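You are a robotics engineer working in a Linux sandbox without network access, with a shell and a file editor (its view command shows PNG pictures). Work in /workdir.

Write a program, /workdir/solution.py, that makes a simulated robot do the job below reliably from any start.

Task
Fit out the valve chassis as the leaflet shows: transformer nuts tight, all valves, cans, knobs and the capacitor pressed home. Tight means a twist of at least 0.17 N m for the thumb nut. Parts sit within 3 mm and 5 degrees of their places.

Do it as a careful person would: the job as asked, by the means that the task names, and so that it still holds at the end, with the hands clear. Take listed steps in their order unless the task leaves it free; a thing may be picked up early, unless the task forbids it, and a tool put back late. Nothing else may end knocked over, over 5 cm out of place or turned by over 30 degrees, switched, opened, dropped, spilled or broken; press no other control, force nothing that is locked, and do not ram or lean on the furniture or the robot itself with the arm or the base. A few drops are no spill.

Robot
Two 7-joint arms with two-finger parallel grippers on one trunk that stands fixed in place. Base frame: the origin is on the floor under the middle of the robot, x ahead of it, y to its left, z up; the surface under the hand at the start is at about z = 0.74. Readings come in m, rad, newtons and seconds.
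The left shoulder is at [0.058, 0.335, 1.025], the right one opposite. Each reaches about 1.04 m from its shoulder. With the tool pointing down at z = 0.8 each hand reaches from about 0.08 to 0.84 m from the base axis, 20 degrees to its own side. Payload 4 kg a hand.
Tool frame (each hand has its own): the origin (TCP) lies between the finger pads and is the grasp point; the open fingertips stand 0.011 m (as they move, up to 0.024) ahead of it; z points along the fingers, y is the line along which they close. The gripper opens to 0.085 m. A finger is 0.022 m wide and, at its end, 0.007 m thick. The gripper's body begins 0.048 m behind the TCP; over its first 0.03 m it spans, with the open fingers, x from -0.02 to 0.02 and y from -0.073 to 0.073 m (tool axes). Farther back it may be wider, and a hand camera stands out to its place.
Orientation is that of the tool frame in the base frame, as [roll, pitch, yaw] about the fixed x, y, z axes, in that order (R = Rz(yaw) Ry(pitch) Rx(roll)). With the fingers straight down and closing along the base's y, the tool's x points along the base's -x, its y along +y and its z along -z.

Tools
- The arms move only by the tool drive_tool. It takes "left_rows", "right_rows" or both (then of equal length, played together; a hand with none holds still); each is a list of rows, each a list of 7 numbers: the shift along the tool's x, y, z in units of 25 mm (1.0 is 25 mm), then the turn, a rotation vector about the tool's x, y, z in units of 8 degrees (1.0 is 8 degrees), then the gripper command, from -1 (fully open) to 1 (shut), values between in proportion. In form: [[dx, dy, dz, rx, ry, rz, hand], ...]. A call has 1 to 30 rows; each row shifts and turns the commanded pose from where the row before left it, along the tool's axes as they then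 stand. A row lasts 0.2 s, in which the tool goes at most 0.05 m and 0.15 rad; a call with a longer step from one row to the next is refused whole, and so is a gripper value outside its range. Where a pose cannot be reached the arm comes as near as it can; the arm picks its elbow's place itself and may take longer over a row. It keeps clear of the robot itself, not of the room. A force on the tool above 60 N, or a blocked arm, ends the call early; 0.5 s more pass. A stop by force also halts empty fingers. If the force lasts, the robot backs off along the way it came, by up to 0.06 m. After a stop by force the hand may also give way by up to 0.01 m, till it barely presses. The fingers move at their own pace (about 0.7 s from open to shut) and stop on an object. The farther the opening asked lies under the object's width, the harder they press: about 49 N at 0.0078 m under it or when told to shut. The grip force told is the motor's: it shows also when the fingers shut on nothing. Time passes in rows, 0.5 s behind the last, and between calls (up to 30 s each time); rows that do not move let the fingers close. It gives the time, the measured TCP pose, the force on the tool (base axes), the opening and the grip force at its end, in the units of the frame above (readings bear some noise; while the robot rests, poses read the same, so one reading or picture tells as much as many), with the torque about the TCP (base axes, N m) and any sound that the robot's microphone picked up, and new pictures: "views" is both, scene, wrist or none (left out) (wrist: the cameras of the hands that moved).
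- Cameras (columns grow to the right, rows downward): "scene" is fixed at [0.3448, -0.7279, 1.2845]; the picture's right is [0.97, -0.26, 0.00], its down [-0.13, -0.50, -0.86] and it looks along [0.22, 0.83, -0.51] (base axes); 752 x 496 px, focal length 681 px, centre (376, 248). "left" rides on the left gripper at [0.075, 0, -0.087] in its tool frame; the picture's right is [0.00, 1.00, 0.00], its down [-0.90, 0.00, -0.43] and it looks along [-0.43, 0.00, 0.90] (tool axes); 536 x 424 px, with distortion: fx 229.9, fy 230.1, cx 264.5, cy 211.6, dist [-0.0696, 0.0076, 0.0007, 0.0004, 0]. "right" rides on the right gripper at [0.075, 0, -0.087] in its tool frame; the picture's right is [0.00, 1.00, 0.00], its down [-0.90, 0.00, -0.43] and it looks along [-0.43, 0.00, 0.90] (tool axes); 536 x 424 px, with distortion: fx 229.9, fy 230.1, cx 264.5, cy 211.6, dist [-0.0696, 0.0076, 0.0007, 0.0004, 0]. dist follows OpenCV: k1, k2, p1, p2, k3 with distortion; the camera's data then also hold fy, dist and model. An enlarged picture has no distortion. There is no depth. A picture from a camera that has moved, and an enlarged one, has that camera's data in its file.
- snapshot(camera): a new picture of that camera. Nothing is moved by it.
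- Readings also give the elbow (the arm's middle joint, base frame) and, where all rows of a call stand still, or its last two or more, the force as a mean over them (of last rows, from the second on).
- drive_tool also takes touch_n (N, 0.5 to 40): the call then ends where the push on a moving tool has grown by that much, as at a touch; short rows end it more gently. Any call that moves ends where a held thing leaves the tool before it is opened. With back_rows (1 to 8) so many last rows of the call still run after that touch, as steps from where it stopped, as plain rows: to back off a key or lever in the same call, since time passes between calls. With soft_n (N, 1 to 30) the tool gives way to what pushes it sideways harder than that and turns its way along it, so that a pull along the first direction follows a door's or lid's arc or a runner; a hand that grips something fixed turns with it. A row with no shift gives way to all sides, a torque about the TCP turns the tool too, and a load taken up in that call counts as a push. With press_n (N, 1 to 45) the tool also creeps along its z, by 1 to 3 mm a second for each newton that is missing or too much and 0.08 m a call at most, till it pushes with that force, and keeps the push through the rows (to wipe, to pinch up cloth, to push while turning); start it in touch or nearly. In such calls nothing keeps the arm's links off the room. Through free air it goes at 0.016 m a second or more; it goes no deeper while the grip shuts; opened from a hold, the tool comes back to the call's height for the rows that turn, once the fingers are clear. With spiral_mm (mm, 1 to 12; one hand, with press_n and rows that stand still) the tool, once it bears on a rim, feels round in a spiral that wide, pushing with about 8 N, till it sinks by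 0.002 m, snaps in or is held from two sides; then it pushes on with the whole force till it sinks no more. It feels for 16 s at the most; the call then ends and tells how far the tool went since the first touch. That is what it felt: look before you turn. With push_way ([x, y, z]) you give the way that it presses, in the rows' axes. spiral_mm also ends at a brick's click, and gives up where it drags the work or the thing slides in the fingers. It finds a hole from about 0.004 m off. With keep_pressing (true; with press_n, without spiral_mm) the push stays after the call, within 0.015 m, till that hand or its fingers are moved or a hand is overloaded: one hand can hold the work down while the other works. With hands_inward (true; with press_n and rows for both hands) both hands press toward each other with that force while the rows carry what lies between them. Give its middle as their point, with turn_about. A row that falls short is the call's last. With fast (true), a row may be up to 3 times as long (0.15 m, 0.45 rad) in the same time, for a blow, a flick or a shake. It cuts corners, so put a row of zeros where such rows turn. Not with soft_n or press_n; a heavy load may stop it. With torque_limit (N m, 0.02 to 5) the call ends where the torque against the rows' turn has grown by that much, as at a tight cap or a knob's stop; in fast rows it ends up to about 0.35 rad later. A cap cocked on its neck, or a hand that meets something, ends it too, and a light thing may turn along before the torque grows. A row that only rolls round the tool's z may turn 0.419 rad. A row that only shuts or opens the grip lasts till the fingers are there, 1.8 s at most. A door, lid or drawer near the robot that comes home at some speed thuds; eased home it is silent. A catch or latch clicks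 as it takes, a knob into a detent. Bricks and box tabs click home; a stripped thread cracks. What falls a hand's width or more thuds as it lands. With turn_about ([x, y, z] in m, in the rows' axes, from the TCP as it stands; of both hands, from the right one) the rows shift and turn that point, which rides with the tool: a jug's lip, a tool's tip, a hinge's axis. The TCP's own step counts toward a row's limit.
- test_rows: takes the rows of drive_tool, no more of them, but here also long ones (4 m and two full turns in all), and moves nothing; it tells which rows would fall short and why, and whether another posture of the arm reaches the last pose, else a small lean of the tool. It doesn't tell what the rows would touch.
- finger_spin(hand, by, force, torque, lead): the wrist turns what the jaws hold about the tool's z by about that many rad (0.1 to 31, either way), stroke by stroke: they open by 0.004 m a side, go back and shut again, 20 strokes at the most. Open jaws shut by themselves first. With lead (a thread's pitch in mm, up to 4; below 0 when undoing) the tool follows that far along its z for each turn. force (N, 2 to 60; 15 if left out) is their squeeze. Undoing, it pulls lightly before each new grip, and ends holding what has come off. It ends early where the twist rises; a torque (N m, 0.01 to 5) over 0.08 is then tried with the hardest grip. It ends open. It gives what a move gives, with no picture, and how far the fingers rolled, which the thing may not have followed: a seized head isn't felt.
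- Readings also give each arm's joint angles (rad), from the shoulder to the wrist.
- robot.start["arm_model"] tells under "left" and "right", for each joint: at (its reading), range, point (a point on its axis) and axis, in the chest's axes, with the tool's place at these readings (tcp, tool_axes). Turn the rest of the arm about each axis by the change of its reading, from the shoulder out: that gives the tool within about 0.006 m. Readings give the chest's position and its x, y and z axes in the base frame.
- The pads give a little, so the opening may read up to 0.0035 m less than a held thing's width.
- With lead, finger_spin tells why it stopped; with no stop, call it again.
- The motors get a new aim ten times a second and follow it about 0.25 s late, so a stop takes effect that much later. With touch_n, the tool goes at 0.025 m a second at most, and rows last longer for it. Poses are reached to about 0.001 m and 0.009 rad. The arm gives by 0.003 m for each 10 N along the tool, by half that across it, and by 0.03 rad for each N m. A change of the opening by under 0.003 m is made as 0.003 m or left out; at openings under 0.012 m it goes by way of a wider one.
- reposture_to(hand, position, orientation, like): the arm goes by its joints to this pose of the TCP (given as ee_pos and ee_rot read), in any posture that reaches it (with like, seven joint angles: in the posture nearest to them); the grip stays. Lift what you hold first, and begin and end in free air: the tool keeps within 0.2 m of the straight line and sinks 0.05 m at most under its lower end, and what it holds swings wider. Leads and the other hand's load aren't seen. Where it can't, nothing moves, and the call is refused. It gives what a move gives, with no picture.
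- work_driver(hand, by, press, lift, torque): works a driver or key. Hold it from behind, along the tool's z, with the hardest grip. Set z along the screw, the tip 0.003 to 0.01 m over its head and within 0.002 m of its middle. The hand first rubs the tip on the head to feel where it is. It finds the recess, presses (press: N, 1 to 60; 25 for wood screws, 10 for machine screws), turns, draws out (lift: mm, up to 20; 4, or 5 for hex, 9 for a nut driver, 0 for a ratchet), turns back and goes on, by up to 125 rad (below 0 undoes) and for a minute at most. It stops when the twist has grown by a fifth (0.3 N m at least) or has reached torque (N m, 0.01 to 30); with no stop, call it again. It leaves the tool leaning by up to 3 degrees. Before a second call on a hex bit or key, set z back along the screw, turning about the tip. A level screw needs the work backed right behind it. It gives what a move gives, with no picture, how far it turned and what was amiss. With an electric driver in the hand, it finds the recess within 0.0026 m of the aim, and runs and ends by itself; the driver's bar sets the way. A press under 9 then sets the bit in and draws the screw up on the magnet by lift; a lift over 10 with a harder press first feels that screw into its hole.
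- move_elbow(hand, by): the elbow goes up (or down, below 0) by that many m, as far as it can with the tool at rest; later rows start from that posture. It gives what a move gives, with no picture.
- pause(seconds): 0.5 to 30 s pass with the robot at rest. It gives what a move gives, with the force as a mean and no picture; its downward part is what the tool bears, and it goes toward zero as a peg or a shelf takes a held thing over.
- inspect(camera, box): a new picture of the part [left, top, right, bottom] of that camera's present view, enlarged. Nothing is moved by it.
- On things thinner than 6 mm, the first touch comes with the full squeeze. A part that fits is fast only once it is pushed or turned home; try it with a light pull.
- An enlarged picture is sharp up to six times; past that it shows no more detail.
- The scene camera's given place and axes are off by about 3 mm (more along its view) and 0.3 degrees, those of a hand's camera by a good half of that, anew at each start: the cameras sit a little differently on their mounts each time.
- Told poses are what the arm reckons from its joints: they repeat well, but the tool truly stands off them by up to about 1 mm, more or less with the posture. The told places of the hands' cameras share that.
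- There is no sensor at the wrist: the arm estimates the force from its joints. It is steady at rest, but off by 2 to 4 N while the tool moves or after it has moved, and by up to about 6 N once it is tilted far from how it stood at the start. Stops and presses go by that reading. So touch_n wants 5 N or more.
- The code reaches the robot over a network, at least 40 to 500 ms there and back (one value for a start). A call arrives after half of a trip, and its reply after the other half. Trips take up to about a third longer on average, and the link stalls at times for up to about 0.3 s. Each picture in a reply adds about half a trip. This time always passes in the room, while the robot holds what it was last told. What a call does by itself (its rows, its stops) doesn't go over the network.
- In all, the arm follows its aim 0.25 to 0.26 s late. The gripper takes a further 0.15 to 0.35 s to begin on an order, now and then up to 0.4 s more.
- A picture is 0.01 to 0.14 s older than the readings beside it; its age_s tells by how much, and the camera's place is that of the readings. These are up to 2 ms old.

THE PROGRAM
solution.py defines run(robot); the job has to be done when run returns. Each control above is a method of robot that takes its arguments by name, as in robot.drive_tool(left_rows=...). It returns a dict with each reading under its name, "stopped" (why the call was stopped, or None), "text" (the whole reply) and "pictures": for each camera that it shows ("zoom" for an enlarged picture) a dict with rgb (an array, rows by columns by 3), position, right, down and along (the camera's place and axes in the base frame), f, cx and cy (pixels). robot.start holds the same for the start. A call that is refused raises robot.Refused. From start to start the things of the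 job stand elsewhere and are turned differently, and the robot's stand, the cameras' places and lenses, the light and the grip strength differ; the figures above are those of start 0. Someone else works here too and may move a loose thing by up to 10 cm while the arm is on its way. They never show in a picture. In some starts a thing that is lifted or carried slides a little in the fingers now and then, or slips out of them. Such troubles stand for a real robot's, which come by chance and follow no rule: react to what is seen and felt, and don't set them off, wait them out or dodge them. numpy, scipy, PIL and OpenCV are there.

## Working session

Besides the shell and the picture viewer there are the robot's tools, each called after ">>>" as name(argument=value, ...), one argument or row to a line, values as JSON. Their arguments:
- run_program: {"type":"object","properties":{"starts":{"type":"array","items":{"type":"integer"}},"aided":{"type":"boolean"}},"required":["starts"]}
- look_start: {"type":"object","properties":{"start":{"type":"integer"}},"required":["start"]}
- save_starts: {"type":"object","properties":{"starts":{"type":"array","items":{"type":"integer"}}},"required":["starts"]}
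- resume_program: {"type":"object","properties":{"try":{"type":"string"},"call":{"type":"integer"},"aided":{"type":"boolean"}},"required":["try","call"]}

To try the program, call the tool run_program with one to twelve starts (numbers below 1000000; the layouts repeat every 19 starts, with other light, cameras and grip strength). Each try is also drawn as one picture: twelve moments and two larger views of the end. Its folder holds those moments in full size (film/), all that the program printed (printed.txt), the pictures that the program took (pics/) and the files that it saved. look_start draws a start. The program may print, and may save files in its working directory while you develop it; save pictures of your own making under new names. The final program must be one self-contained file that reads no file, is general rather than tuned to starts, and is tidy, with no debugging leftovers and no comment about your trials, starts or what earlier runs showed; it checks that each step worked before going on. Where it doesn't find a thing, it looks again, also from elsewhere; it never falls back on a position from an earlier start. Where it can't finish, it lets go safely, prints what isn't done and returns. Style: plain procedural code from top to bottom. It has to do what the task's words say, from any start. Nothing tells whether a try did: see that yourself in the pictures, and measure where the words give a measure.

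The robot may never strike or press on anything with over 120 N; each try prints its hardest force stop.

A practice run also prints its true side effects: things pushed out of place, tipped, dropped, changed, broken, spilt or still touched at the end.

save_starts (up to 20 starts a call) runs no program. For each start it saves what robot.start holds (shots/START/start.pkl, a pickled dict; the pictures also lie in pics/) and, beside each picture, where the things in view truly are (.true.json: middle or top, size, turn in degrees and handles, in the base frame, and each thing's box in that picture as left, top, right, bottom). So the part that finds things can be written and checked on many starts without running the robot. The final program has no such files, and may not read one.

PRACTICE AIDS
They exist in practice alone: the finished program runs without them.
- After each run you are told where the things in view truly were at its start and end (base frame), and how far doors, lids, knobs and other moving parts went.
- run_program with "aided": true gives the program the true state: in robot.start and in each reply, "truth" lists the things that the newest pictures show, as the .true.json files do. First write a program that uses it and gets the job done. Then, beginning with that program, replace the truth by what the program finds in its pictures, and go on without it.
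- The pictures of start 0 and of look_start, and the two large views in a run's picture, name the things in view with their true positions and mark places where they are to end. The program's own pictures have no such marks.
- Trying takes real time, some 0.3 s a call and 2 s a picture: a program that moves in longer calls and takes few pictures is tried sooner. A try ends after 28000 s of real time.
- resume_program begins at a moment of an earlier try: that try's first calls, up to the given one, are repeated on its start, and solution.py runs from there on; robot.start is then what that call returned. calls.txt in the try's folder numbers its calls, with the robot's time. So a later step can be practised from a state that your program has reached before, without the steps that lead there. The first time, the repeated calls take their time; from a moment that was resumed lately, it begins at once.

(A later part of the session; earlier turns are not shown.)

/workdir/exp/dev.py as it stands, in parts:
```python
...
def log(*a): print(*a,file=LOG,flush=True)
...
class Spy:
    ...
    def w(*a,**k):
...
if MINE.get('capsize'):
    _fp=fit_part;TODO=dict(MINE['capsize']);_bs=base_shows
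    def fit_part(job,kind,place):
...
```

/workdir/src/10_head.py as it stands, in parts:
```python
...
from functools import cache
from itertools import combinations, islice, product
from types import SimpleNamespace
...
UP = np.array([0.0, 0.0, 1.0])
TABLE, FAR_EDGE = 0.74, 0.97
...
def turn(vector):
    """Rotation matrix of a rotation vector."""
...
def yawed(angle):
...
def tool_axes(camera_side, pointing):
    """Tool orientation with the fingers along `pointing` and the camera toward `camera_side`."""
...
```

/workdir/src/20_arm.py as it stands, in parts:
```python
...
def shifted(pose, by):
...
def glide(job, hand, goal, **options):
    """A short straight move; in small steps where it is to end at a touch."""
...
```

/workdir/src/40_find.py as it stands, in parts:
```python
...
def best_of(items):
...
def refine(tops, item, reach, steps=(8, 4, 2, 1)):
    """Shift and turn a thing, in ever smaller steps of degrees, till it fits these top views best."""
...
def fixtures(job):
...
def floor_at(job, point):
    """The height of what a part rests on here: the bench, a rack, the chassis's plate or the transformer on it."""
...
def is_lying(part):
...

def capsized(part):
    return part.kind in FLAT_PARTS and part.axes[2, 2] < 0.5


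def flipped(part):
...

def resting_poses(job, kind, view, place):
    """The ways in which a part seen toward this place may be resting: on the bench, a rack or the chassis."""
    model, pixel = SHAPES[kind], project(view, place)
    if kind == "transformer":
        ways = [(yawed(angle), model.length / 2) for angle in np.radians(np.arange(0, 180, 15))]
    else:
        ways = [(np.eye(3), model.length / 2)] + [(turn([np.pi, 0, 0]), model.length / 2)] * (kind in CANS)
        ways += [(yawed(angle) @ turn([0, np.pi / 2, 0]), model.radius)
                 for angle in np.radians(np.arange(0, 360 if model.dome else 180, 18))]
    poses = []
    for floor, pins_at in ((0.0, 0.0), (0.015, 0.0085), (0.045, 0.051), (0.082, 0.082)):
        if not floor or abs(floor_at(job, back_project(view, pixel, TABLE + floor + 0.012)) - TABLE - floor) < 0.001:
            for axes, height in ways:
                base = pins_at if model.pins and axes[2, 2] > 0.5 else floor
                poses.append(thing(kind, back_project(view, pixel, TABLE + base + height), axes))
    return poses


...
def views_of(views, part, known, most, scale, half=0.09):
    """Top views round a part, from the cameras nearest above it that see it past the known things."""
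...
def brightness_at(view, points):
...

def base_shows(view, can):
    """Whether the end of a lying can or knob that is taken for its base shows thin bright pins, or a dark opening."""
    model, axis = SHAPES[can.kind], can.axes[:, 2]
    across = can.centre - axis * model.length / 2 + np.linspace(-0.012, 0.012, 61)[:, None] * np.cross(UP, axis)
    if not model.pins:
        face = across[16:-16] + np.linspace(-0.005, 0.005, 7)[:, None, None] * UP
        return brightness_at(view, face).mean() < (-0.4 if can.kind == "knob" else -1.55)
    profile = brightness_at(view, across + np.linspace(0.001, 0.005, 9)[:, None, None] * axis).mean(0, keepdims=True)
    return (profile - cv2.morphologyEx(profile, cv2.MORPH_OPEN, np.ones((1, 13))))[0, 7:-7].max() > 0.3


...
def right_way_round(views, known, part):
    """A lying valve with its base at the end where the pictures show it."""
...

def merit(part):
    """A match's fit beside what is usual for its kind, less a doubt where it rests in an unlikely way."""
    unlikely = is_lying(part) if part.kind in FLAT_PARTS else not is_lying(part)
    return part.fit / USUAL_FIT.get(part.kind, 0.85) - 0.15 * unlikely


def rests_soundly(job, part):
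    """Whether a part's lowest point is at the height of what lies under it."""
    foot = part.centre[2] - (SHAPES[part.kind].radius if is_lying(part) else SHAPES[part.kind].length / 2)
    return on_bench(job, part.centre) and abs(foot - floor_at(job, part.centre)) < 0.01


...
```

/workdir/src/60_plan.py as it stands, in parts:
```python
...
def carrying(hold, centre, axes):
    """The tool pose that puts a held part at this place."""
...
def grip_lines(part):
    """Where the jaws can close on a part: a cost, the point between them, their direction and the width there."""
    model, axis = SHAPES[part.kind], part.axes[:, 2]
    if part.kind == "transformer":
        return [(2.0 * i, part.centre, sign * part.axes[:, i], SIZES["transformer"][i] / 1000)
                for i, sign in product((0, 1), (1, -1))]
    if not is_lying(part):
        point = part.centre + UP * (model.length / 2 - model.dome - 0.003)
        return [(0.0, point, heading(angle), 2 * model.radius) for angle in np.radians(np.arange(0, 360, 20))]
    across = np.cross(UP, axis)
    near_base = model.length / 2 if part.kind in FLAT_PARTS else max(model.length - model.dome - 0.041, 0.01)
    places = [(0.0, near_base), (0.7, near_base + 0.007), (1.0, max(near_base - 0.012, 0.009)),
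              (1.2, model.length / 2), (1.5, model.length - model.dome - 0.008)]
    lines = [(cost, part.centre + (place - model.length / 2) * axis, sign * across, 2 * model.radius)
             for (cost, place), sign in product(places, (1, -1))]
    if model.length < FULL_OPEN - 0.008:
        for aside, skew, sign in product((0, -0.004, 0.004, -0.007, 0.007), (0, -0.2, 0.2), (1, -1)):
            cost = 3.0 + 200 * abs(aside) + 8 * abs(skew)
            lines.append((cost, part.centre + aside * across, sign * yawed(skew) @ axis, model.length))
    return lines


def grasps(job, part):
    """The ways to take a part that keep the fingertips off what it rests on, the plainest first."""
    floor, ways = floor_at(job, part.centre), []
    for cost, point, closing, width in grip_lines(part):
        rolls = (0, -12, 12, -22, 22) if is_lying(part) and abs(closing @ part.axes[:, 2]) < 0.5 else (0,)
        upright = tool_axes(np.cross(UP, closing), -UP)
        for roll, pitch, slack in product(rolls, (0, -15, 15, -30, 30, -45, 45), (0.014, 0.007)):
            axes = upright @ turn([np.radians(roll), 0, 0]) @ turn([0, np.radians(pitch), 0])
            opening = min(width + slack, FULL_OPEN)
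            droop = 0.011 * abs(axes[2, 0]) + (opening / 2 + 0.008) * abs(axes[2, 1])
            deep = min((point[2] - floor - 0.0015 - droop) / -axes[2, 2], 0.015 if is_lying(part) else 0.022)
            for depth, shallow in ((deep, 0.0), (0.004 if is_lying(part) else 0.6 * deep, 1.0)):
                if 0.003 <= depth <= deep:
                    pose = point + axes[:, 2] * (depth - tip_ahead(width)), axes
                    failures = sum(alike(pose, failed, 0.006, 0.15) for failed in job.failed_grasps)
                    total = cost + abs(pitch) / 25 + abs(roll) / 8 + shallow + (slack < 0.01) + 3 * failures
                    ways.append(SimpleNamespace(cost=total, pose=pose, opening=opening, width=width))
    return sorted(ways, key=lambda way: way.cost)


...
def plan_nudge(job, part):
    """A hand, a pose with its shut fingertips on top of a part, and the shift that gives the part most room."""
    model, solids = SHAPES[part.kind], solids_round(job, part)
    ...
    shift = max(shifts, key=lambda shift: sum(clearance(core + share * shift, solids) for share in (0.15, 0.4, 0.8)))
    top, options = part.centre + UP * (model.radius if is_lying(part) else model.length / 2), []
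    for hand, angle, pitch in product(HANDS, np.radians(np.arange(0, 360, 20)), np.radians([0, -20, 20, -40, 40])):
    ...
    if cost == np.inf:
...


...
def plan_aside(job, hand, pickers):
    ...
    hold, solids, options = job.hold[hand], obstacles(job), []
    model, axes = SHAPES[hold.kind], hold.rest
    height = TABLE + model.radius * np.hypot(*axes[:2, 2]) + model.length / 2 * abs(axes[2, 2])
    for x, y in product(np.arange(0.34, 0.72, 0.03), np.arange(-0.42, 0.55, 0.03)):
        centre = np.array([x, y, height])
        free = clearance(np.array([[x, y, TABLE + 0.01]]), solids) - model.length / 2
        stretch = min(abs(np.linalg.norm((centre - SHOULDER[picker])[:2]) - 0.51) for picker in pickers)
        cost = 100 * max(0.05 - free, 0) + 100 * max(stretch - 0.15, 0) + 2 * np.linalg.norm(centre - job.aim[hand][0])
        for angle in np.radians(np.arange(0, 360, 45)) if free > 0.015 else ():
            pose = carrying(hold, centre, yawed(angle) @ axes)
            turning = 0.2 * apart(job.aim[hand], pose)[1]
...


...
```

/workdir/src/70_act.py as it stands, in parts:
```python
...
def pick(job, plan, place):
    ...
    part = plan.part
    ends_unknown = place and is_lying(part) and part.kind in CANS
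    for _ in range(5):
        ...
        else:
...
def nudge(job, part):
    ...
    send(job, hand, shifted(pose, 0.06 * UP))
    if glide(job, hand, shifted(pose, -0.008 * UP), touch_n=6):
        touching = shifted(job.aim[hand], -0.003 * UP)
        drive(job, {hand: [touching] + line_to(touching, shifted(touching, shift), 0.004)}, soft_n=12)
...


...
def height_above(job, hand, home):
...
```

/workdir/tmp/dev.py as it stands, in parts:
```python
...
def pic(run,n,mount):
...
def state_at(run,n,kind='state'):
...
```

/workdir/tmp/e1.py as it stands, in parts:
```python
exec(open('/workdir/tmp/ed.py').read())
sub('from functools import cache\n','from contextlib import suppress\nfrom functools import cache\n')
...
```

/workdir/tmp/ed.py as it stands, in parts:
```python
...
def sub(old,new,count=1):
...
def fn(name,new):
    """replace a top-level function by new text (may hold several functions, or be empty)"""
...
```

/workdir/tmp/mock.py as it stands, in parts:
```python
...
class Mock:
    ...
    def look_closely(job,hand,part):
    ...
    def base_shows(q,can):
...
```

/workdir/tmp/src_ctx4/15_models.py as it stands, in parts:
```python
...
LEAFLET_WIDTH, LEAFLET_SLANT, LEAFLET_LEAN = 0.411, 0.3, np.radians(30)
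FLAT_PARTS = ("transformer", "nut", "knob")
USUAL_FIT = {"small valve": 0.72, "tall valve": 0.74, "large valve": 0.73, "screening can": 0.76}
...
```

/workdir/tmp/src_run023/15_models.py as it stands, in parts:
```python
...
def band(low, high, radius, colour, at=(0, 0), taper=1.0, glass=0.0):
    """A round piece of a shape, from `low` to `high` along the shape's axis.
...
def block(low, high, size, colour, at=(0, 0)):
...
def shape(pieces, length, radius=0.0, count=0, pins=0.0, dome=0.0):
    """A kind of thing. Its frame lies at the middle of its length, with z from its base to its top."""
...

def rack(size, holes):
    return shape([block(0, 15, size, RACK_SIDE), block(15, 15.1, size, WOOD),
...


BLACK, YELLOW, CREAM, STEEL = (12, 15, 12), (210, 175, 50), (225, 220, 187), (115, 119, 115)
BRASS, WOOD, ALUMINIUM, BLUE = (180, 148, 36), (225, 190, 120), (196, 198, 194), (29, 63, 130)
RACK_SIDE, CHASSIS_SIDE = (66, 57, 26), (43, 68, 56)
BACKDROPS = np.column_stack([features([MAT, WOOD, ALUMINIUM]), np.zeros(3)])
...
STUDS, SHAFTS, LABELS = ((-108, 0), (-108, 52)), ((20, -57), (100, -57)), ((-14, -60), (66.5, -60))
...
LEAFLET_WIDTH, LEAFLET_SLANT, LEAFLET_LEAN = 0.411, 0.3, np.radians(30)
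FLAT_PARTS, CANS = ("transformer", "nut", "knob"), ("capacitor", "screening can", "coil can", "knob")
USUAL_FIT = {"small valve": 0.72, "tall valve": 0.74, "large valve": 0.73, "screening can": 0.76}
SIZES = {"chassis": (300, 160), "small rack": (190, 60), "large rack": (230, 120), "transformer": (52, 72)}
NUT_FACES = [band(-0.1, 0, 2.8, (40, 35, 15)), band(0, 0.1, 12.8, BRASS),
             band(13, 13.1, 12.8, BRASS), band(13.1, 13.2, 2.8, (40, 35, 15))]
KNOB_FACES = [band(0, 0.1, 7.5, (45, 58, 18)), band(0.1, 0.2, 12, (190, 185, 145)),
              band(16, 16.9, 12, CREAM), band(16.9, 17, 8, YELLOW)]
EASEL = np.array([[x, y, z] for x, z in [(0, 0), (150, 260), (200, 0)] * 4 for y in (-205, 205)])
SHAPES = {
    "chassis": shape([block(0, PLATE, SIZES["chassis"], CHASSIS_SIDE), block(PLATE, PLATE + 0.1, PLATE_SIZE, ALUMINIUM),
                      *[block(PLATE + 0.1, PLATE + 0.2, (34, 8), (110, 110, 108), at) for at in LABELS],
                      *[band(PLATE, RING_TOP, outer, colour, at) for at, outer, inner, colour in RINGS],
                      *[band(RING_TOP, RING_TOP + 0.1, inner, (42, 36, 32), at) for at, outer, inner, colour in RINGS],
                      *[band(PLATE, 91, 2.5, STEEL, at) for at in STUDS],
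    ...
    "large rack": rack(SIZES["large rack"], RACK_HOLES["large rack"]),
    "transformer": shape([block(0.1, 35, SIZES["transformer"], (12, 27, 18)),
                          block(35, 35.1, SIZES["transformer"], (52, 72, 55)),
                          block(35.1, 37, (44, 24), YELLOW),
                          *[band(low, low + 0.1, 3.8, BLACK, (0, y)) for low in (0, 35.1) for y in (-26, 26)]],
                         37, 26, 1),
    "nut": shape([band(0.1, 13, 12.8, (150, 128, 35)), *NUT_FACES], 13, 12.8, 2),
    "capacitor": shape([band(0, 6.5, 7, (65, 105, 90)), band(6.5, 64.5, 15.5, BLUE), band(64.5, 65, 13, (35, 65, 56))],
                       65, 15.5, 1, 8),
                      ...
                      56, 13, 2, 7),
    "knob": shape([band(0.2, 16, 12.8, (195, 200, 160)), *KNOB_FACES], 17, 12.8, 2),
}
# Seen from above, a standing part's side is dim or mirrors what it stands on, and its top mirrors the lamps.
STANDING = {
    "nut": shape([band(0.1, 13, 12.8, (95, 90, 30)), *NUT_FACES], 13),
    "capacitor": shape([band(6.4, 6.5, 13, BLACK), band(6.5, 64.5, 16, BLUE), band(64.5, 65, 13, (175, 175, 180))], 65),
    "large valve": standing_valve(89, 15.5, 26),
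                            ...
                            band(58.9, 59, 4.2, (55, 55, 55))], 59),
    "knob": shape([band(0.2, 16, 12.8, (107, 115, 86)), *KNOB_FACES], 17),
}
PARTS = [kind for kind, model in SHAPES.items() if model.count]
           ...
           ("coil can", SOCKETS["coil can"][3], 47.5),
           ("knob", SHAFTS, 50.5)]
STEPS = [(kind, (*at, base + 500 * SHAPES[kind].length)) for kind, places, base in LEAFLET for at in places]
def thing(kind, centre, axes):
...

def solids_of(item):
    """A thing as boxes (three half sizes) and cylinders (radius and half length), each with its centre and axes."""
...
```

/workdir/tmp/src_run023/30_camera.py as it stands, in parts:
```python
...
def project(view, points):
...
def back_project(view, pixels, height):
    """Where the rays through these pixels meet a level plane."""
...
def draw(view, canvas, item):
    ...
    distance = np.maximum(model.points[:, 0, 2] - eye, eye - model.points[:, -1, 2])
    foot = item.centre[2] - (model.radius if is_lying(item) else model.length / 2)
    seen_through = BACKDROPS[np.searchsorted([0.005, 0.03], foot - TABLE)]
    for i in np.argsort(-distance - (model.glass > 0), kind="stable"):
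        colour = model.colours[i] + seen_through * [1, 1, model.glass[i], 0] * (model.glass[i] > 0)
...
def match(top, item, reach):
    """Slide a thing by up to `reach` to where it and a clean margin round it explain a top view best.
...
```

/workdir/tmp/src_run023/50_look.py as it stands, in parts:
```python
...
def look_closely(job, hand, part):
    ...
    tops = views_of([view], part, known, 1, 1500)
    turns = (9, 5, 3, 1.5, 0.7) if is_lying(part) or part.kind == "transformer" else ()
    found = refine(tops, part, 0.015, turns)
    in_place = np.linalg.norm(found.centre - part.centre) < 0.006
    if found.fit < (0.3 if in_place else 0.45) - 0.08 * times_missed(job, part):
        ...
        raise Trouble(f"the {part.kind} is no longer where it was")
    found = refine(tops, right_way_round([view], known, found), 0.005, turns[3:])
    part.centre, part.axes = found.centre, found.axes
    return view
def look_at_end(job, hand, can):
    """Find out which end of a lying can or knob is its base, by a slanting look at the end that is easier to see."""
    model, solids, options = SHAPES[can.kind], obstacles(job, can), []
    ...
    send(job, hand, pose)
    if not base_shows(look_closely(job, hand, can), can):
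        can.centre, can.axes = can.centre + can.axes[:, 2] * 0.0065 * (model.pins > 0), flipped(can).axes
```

```bash
cd /workdir && cat > tmp/e2.py <<'E'
exec(open('/workdir/tmp/ed.py').read())
sub('''FLAT_PARTS, CANS = ("transformer", "nut", "knob"), ("capacitor", "screening can", "coil can", "knob")''','''FLAT_PARTS = ("transformer", "nut", "knob")''')
sub('''NUT_FACES = [band(-0.1, 0, 2.8, (40, 35, 15)), band(0, 0.1, 12.8, BRASS),
             band(13, 13.1, 12.8, BRASS), band(13.1, 13.2, 2.8, (40, 35, 15))]
KNOB_FACES = [band(0, 0.1, 7.5, (45, 58, 18)), band(0.1, 0.2, 12, (190, 185, 145)),
              band(16, 16.9, 12, CREAM), band(16.9, 17, 8, YELLOW)]
''','')
sub('''def rack(size, holes):''','''def transformer(side, face):
    size = SIZES["transformer"]
    return shape([block(0.2, 35, size, side), block(0.1, 0.2, size, face), block(35, 35.1, size, face),
                  block(35.1, 37, (44, 24), YELLOW),
                  *[band(low, low + 0.1, 3.8, BLACK, (0, y)) for low in (0, 35.1) for y in (-26, 26)]], 37, 26, 1)


def nut(collar, side, face):
    return shape([band(0, 0.1, 4, BORE), band(0.1, 0.2, 7, face), band(0.2, 5, 7, collar), band(5, 5.1, 12.4, face),
                  band(5.1, 15.8, 12.4, side), band(15.8, 15.9, 12.4, face), band(15.9, 16, 3, BORE)], 16, 12.6, 2)


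def knob(side, face, inlay):
    return shape([band(0, 0.1, 3.3, BORE), band(0.1, 0.2, 12.8, face), band(0.2, 16, 12.8, side),
                  band(16, 17.9, 12.8, face, taper=0.86), band(17.9, 18, 8, inlay)], 18, 12.8, 2)


def rack(size, holes):''')
sub('''RACK_SIDE, CHASSIS_SIDE = (66, 57, 26), (43, 68, 56)''','''RACK_SIDE, CHASSIS_SIDE, BORE = (66, 57, 26), (43, 68, 56), (40, 35, 15)''')
sub('''    "transformer": shape([block(0.1, 35, SIZES["transformer"], (12, 27, 18)),
                          block(35, 35.1, SIZES["transformer"], (52, 72, 55)),
                          block(35.1, 37, (44, 24), YELLOW),
                          *[band(low, low + 0.1, 3.8, BLACK, (0, y)) for low in (0, 35.1) for y in (-26, 26)]],
                         37, 26, 1),
    "nut": shape([band(0.1, 13, 12.8, (150, 128, 35)), *NUT_FACES], 13, 12.8, 2),
''','''    "transformer": transformer((35, 52, 40), (12, 27, 18)),
    "nut": nut((150, 120, 30), (150, 128, 35), (60, 75, 20)),
''')
sub('''    "knob": shape([band(0.2, 16, 12.8, (195, 200, 160)), *KNOB_FACES], 17, 12.8, 2),
''','''    "knob": knob((195, 200, 160), (190, 185, 145), (45, 58, 18)),
''')
sub('''    "nut": shape([band(0.1, 13, 12.8, (95, 90, 30)), *NUT_FACES], 13),
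''','''    "transformer": transformer((12, 27, 18), (52, 72, 55)),
    "nut": nut((150, 105, 20), (50, 62, 22), BRASS),
''')
sub('''    "knob": shape([band(0.2, 16, 12.8, (107, 115, 86)), *KNOB_FACES], 17),
''','''    "knob": knob((107, 115, 86), CREAM, YELLOW),
''')
sub('("knob", SHAFTS, 50.5)]','("knob", SHAFTS, 50)]')
sub('''def solids_of(item):''','''def half_height(kind, axes):
    """How far a part that is turned like this reaches up and down from its middle."""
    model = SHAPES[kind]
    if kind in SIZES:
        return np.abs(axes[2]) @ [*SIZES[kind], 1000 * model.length] / 2000
    return model.radius * np.hypot(*axes[:2, 2]) + model.length / 2 * abs(axes[2, 2])


def solids_of(item):''')
sub('''    foot = item.centre[2] - (model.radius if is_lying(item) else model.length / 2)
    seen_through = BACKDROPS[np.searchsorted([0.005, 0.03], foot - TABLE)]
''','''    foot = item.centre[2] - half_height(item.kind, item.axes)
    seen_through = BACKDROPS[np.searchsorted([0.005, 0.03], foot - TABLE)]
''')
fn('resting_poses','''def resting_turns(kind):
    """The turns in which a part can rest. Of a lying can's two ends either may be its base."""
    model, on_side = SHAPES[kind], turn([0, np.pi / 2, 0])
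    on_end = [np.eye(3)] + [turn([np.pi, 0, 0])] * (not model.dome)
    yaws = [yawed(angle) for angle in np.radians(np.arange(0, 360, 18))]
    if kind == "transformer":
        return [yaw @ axes for axes in (*on_end, on_side, on_side @ yawed(np.pi / 2)) for yaw in yaws[:10]]
    return on_end + [yaw @ on_side for yaw in yaws[:20 if model.dome or kind == "nut" else 10]]


def resting_poses(job, kind, view, place):
    """The ways in which a part seen toward this place may be resting: on the bench, a rack or the chassis."""
    pixel, poses = project(view, place), []
    for floor, pins_at in ((0.0, 0.0), (0.015, 0.0085), (0.045, 0.051), (0.082, 0.082)):
        if not floor or abs(floor_at(job, back_project(view, pixel, TABLE + floor + 0.012)) - TABLE - floor) < 0.001:
            for axes in resting_turns(kind):
                base = pins_at if SHAPES[kind].pins and axes[2, 2] > 0.5 else floor
                poses.append(thing(kind, back_project(view, pixel, TABLE + base + half_height(kind, axes)), axes))
    return poses
''')
sub('''    foot = part.centre[2] - (SHAPES[part.kind].radius if is_lying(part) else SHAPES[part.kind].length / 2)
''','''    foot = part.centre[2] - half_height(part.kind, part.axes)
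''')
sub('''    unlikely = is_lying(part) if part.kind in FLAT_PARTS else not is_lying(part)
    return part.fit / USUAL_FIT.get(part.kind, 0.85) - 0.15 * unlikely
''','''    doubt = 0.05 * capsized(part) if part.kind in FLAT_PARTS else 0.15 * (not is_lying(part))
    return part.fit / USUAL_FIT.get(part.kind, 0.85) - doubt
''')
fn('base_shows','''def base_shows(view, can):
    """Whether the end of a lying can that is taken for its base shows thin bright pins, or a dark opening."""
    model, axis = SHAPES[can.kind], can.axes[:, 2]
    across = can.centre - axis * model.length / 2 + np.linspace(-0.012, 0.012, 61)[:, None] * np.cross(UP, axis)
    if not model.pins:
        return brightness_at(view, across[16:-16] + np.linspace(-0.005, 0.005, 7)[:, None, None] * UP).mean() < -1.55
    profile = brightness_at(view, across + np.linspace(0.001, 0.005, 9)[:, None, None] * axis).mean(0, keepdims=True)
    return (profile - cv2.morphologyEx(profile, cv2.MORPH_OPEN, np.ones((1, 13))))[0, 7:-7].max() > 0.3
''')
sub('''def merit(part):''','''def right_way_up(view, known, part):
    """A flat part resting in the way that fits the picture best; in a tie, as it was thought to."""
    foot, pixel = part.centre[2] - half_height(part.kind, part.axes), project(view, part.centre)
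    coarse, fine = (views_of([view], part, known, 1, scale, 0.07) for scale in (600, 2000))
    rough = [match(coarse[0], thing(part.kind, back_project(view, pixel, foot + half_height(part.kind, axes)), axes), 0.012)
             for axes in resting_turns(part.kind)]
    ways = [best_of(list(alike_ways)) for _, alike_ways in groupby(rough, lambda way: np.round(way.axes[2]).tolist())]
    ways += [flipped(way) for way in ways if is_lying(way)]
    ways = [refine(fine, way, 0.005, (6, 3, 1.5) if has_heading(way) else ()) for way in ways]
    return max(ways, key=lambda way: way.fit + 0.01 * (way.axes[:, 2] @ part.axes[:, 2] > 0.7))


def merit(part):''')
sub('from itertools import combinations, islice, product','from itertools import combinations, groupby, islice, product')
sub('''def capsized(part):''','''def has_heading(part):
    return is_lying(part) or part.kind == "transformer"


def capsized(part):''')
sub('''    turns = (9, 5, 3, 1.5, 0.7) if is_lying(part) or part.kind == "transformer" else ()
    found = refine(tops, part, 0.015, turns)
''','''    found = refine(tops, part, 0.015, (9, 5, 3, 1.5, 0.7) if has_heading(part) else ())
    if part.kind in FLAT_PARTS:
        found = right_way_up(view, known, found)
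''')
sub('''    found = refine(tops, right_way_round([view], known, found), 0.005, turns[3:])
''','''    found = refine(tops, right_way_round([view], known, found), 0.005, (1.5, 0.7) if has_heading(found) else ())
''')
sub('''"""Find out which end of a lying can or knob is its base, by a slanting look at the end that is easier to see."""''','''"""Find out which end of a lying can or flat part is its base, by a slanting look at the end that shows best."""''')
sub('''    if not base_shows(look_closely(job, hand, can), can):
''','''    view = look_closely(job, hand, can)
    if can.kind not in FLAT_PARTS and not base_shows(view, can):
''')
sub('''    ends_unknown = place and is_lying(part) and part.kind in CANS''','''    ends_unknown = place and is_lying(part) and not SHAPES[part.kind].dome''')
sub('''        return [(2.0 * i, part.centre, sign * part.axes[:, i], SIZES["transformer"][i] / 1000)
                for i, sign in product((0, 1), (1, -1))]
''','''        return [(2.0 * (half > 0.03), part.centre, sign * way, 2 * half)
                for half, way in zip(solids_of(part)[0][2], part.axes.T) if abs(way[2]) < 0.5 for sign in (1, -1)]
''')
sub('''        rolls = (0, -12, 12, -22, 22) if is_lying(part) and abs(closing @ part.axes[:, 2]) < 0.5 else (0,)
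''','''        round_across = is_lying(part) and part.kind != "transformer" and abs(closing @ part.axes[:, 2]) < 0.5
        rolls = (0, -12, 12, -22, 22) if round_across else (0,)
''')
sub('''part.centre + UP * (model.radius if is_lying(part) else model.length / 2), []''','''part.centre + UP * half_height(part.kind, part.axes), []''')
sub('''    model, axes = SHAPES[hold.kind], hold.rest
    height = TABLE + model.radius * np.hypot(*axes[:2, 2]) + model.length / 2 * abs(axes[2, 2])
''','''    height, size = TABLE + half_height(hold.kind, hold.rest), np.linalg.norm(SHAPES[hold.kind].points, axis=2).max()
''')
sub('''solids) - model.length / 2
        stretch''','''solids) - size
        stretch''')
sub('''            pose = carrying(hold, centre, yawed(angle) @ axes)''','''            pose = carrying(hold, centre, yawed(angle) @ hold.rest)''')
sub('''    if glide(job, hand, shifted(pose, -0.008 * UP), touch_n=6):
''','''    if glide(job, hand, shifted(pose, -0.008 * UP), touch_n=6) and height_above(job, hand, pose) < 0.008:
''')
E
python3 tmp/e2.py; grep -n CANS src/*.py tmp/mock.py tmp/eval*.py | head; cat > tmp/evalflat.py <<'E'
exec(open('/workdir/tmp/dev.py').read())
import re,os
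LAB={'024_start104':dict(U=[50,201,371],D=[84,134,168],L=[221,281,334]),
 '024_start120':dict(U=[84,192,202,212,339],D=[71,118,163,270,272,301,356,395,435,473,517,519,521,550,583],L=[621,656,691,768,803]),
 '024_start121':dict(U=[87,360,451],D=[73,121,131,161,198,275,313,413,469]),
 '024_start117':dict(U=[136,287,507],D=[212],L=[173,175])}
def cases(runs):
    for d in sorted(glob.glob('/workdir/runs/0*')):
        r=d.split('/')[-1]
        if not any(r.startswith(x) for x in runs) or not os.path.exists(d+'/log.txt'): continue
        L=open(d+'/log.txt').read().split('\n')
        for i,l in enumerate(L):
            m=re.match(r'  before (transformer|nut|knob) \[(.*?)\] ax\[(.*?)\]',l)
            if m and 'PIC' in L[i+1] and (L[i+2].startswith('  after') or r in LAB):
                n=int(L[i+1].split()[0]);lab=next((k for k,v in LAB.get(r,{}).items() if n in v),'?' if r[:3]>='024' else 'U')
                yield r,n,m[1],np.array(m[2].split(),float),np.array(m[3].split(),float),lab
def cls(p): return 'L' if is_lying(p) else 'U' if p.axes[2,2]>0 else 'D'
def prep(r,n,kind,c,ax):
    job=state_at(r,n);job.ghosts=[]
    part=min((p for p in job.loose if p.kind==kind),key=lambda p:np.linalg.norm(p.centre-c),default=None)
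    axes=part.axes if part is not None and np.linalg.norm(part.centre-c)<.02 else (tool_axes(-UP,ax) if abs(ax[2])<.5 else np.eye(3))
    job.loose=[p for p in job.loose if p is not part]
    c=c.copy();c[2]=floor_at(job,c)+half_height(kind,axes)
    return job,pic(r,n,job.mount),thing(kind,c,axes)
if __name__=='__main__':
  for r,n,kind,c,ax,lab in cases(sys.argv[1:]):
    job,view,part=prep(r,n,kind,c,ax);known=fixtures(job)+job.loose;t=time.time()
    tops=views_of([view],part,known,1,1500);found=refine(tops,part,.015,(9,5,3,1.5,.7) if has_heading(part) else ())
    seen=[];_max=max
    def max(*a,**k):
        if len(a)==1 and isinstance(a[0],list) and len(a[0])<=6 and hasattr(a[0][0],'fit'): seen[:]=a[0]
        return _max(*a,**k)
    best=right_way_up(view,known,found);del max
    fits=' '.join(f'{cls(w)}{w.fit:.2f}' for w in seen)
    print(r[4:],n,kind[:4],lab,'->',cls(best),'' if lab in('?',cls(best)) else 'WRONG',fits,np.round(best.axes[:2,2],1) if is_lying(best) else '',f'{time.time()-t:.1f}s' if len(sys.argv)>5 else '')
E
python3 tmp/evalflat.py 024_start104 024_start12 024_start117 024_start118
```

```text
tmp/evalnew.py:14:        if p.kind!=it.kind or d>5.5+4*(it.kind in CANS) or 9<a<171 or p.fit<.5: s+=f' | {it.kind} {np.round(it.centre,2)} -> {p.kind} d{d:.0f} a{a:.0f} f{p.fit:.2f}'
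tmp/evalnew.py:15:        elif a>90 and it.kind not in CANS: rev.append(it.kind[:3])
start104 37 tran ? -> U  U0.88 D-1.68 L-1.00 L-1.04 L-1.00 L-0.75  
start104 50 nut U -> U  U0.92 D0.89 L0.72 L0.63  
start104 84 nut D -> D  U0.91 D0.92 L0.74 L0.65  
start104 134 nut D -> D  U0.79 D0.80 L0.77 L0.71  
start104 168 nut D -> D  U0.81 D0.84 L0.79 L0.76  
start104 201 nut U -> U  U0.94 D0.92 L0.77 L0.68  
start104 221 nut L -> L  U0.48 D0.47 L0.73 L0.60 [0.5 0.9] 
start104 281 nut L -> L  U0.69 D0.71 L0.76 L0.70 [0.5 0.9] 
start104 334 nut L -> L  U0.56 D0.57 L0.77 L0.70 [-0.9  0.5] 
start104 371 nut U -> U  U0.93 D0.91 L0.74 L0.65  
start104 664 knob ? -> U  U0.93 D0.46 L0.24 L0.10  
start104 678 knob ? -> U  U0.94 D0.43 L0.23 L0.12  
start117 37 tran ? -> U  U0.95 D-1.09 L0.07 L-0.57 L-1.00 L-0.89  
start117 50 nut ? -> D  U0.87 D0.86 L0.70 L0.68  
start117 87 nut ? -> U  U0.02 D0.02 L0.02 L0.02  
start117 116 nut ? -> U  U0.92 D0.90 L0.76 L0.70  
start117 136 knob U -> U  U0.94 D0.54 L0.32 L0.18  
start117 173 knob L -> L  U0.33 D0.39 L0.41 L0.82 [-0. -1.] 
start117 175 knob L -> L  U0.49 D0.68 L0.88 L0.88 [0.1 1. ] 
start117 212 knob D -> D  U0.65 D0.89 L0.73 L0.56  
start117 287 knob U -> U  U0.94 D0.32 L-0.11 L-0.18  
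start117 338 knob ? -> L  U0.16 D0.33 L0.42 L0.42 [-1.   0.3] 
start117 451 knob ? -> L  U0.11 D0.11 L0.11 L0.14 [ 0.9 -0.4] 
start117 507 knob U -> U  U0.78 D-0.08 L0.14 L0.03  
start117 554 knob ? -> L  U0.47 D0.33 L0.49 L0.40 [1.  0.3] 
start118 37 knob ? -> U  U0.84 D0.71 L0.65 L0.39  
start118 74 knob ? -> L  U0.36 D0.39 L0.42 L0.81 [ 0. -1.] 
start118 76 knob ? -> L  U-0.05 D-0.26 L-0.04 L0.72 [ 0. -1.] 
start118 113 knob ? -> U  U0.91 D0.37 L0.23 L0.10  
start118 127 knob ? -> U  U0.83 D0.18 L0.05 L-0.12  
start120 37 tran ? -> U  U0.93 D-1.54 L-0.34 L-0.56 L-1.28 L-1.63  
start120 71 tran D -> D  U0.41 D0.79 L0.45 L0.46 L0.44 L0.46  
start120 84 nut U -> U  U0.91 D0.89 L0.79 L0.72  
start120 118 nut D -> D  U0.87 D0.88 L0.79 L0.73  
start120 163 nut D -> D  U0.89 D0.91 L0.77 L0.76  
start120 192 nut U -> U  U0.95 D0.93 L0.64 L0.62  
start120 202 nut U -> U  U0.83 D0.82 L0.75 L0.70  
start120 212 nut U -> U  U0.84 D0.82 L0.74 L0.70  
start120 222 nut ? -> U  U0.82 D0.80 L0.74 L0.70  
start120 232 nut ? -> U  U0.84 D0.82 L0.75 L0.71  
start120 270 nut D -> D  U0.81 D0.84 L0.70 L0.67  
start120 272 nut D -> D  U0.85 D0.88 L0.76 L0.74  
start120 301 nut D -> U WRONG U0.84 D0.83 L0.72 L0.68  
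start120 339 nut U -> U  U0.91 D0.90 L0.78 L0.72  
start120 356 nut D -> D  U0.87 D0.88 L0.77 L0.71  
start120 395 nut D -> D  U0.90 D0.91 L0.78 L0.71  
start120 405 nut ? -> D  U0.90 D0.92 L0.78 L0.71  
start120 415 nut ? -> D  U0.89 D0.90 L0.78 L0.71  
start120 425 nut ? -> D  U0.89 D0.90 L0.78 L0.71  
start120 435 nut D -> D  U0.89 D0.90 L0.78 L0.71  
start120 473 nut D -> D  U0.89 D0.90 L0.77 L0.70  
start120 517 nut D -> U WRONG U0.78 D0.77 L0.74 L0.71  
start120 519 nut D -> D  U0.56 D0.74 L0.57 L0.47  
start120 521 nut D -> D  U0.51 D0.55 L0.49 L0.47  
start120 550 nut D -> U WRONG U0.81 D0.80 L0.75 L0.73  
start120 583 nut D -> L WRONG U0.46 D0.46 L0.55 L0.52 [0. 1.] 
start120 621 nut L -> L  U0.58 D0.59 L0.80 L0.68 [0.7 0.7] 
start120 656 nut L -> L  U0.61 D0.63 L0.79 L0.70 [0.2 1. ] 
start120 691 nut L -> L  U0.57 D0.58 L0.79 L0.67 [0.5 0.9] 
start120 768 nut L -> L  U0.62 D0.63 L0.80 L0.72 [-0.1  1. ] 
start120 803 nut L -> L  U0.60 D0.62 L0.79 L0.69 [0.2 1. ] 
start121 39 tran ? -> U  U0.67 D-1.00 L-0.92 L-1.00 L-0.66 L-1.00  
start121 73 tran D -> D  U0.39 D0.86 L0.62 L0.23 L0.28 L0.64  
start121 87 nut U -> U  U0.84 D0.83 L0.61 L0.50  
start121 121 nut D -> D  U0.76 D0.77 L0.50 L0.44  
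start121 131 nut D -> D  U0.77 D0.80 L0.54 L0.46  
start121 141 nut ? -> D  U0.76 D0.79 L0.52 L0.44  
start121 151 nut ? -> D  U0.74 D0.77 L0.49 L0.41  
start121 161 nut D -> D  U0.75 D0.78 L0.51 L0.43  
start121 198 nut D -> U WRONG U0.89 D0.89 L0.69 L0.58  
start121 275 nut D -> U WRONG U0.89 D0.87 L0.76 L0.74  
start121 313 nut D -> D  U0.88 D0.89 L0.72 L0.63  
start121 360 nut U -> U  U0.90 D0.87 L0.68 L0.57  
start121 413 nut D -> U WRONG U0.86 D0.85 L0.75 L0.72  
start121 451 nut U -> U  U0.92 D0.89 L0.74 L0.64  
start121 469 nut D -> D  U0.84 D0.86 L0.62 L0.49  
start121 704 nut ? -> U  U0.35 D0.33 L0.33 L0.28  
start121 800 nut ? -> U  U0.34 D0.32 L0.33 L0.30  
```

```bash
cd /workdir && cat build.sh && wc -l src/*.py && cat exp/cfg.json
```

```text
#!/bin/bash
cd /workdir
if [ -n "$1" ]; then cat $(ls src/*.py | grep -v 90_run) "$@" > solution.py; else cat src/*.py > solution.py; fi
python3 -m py_compile solution.py
   84 src/10_head.py
  197 src/15_models.py
  250 src/20_arm.py
  151 src/30_camera.py
  343 src/40_find.py
  114 src/50_look.py
  242 src/60_plan.py
  277 src/70_act.py
   72 src/90_run.py
 1730 total
{"all": {}, "117": {"steps": [0, 1, 16, 17], "capsize": {"nut": 1, "knob": 1}}, "118": {"steps": [16, 17], "capsize": {"knob": 2}}, "119": {"steps": [3, 4, 5, 8, 11, 14, 16], "weak": 0.4}, "120": {"steps": [0, 1, 2, 16, 17], "drops": 1}, "121": {"steps": [0, 1, 2, 16, 17], "drops": 1}}# Notes
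```

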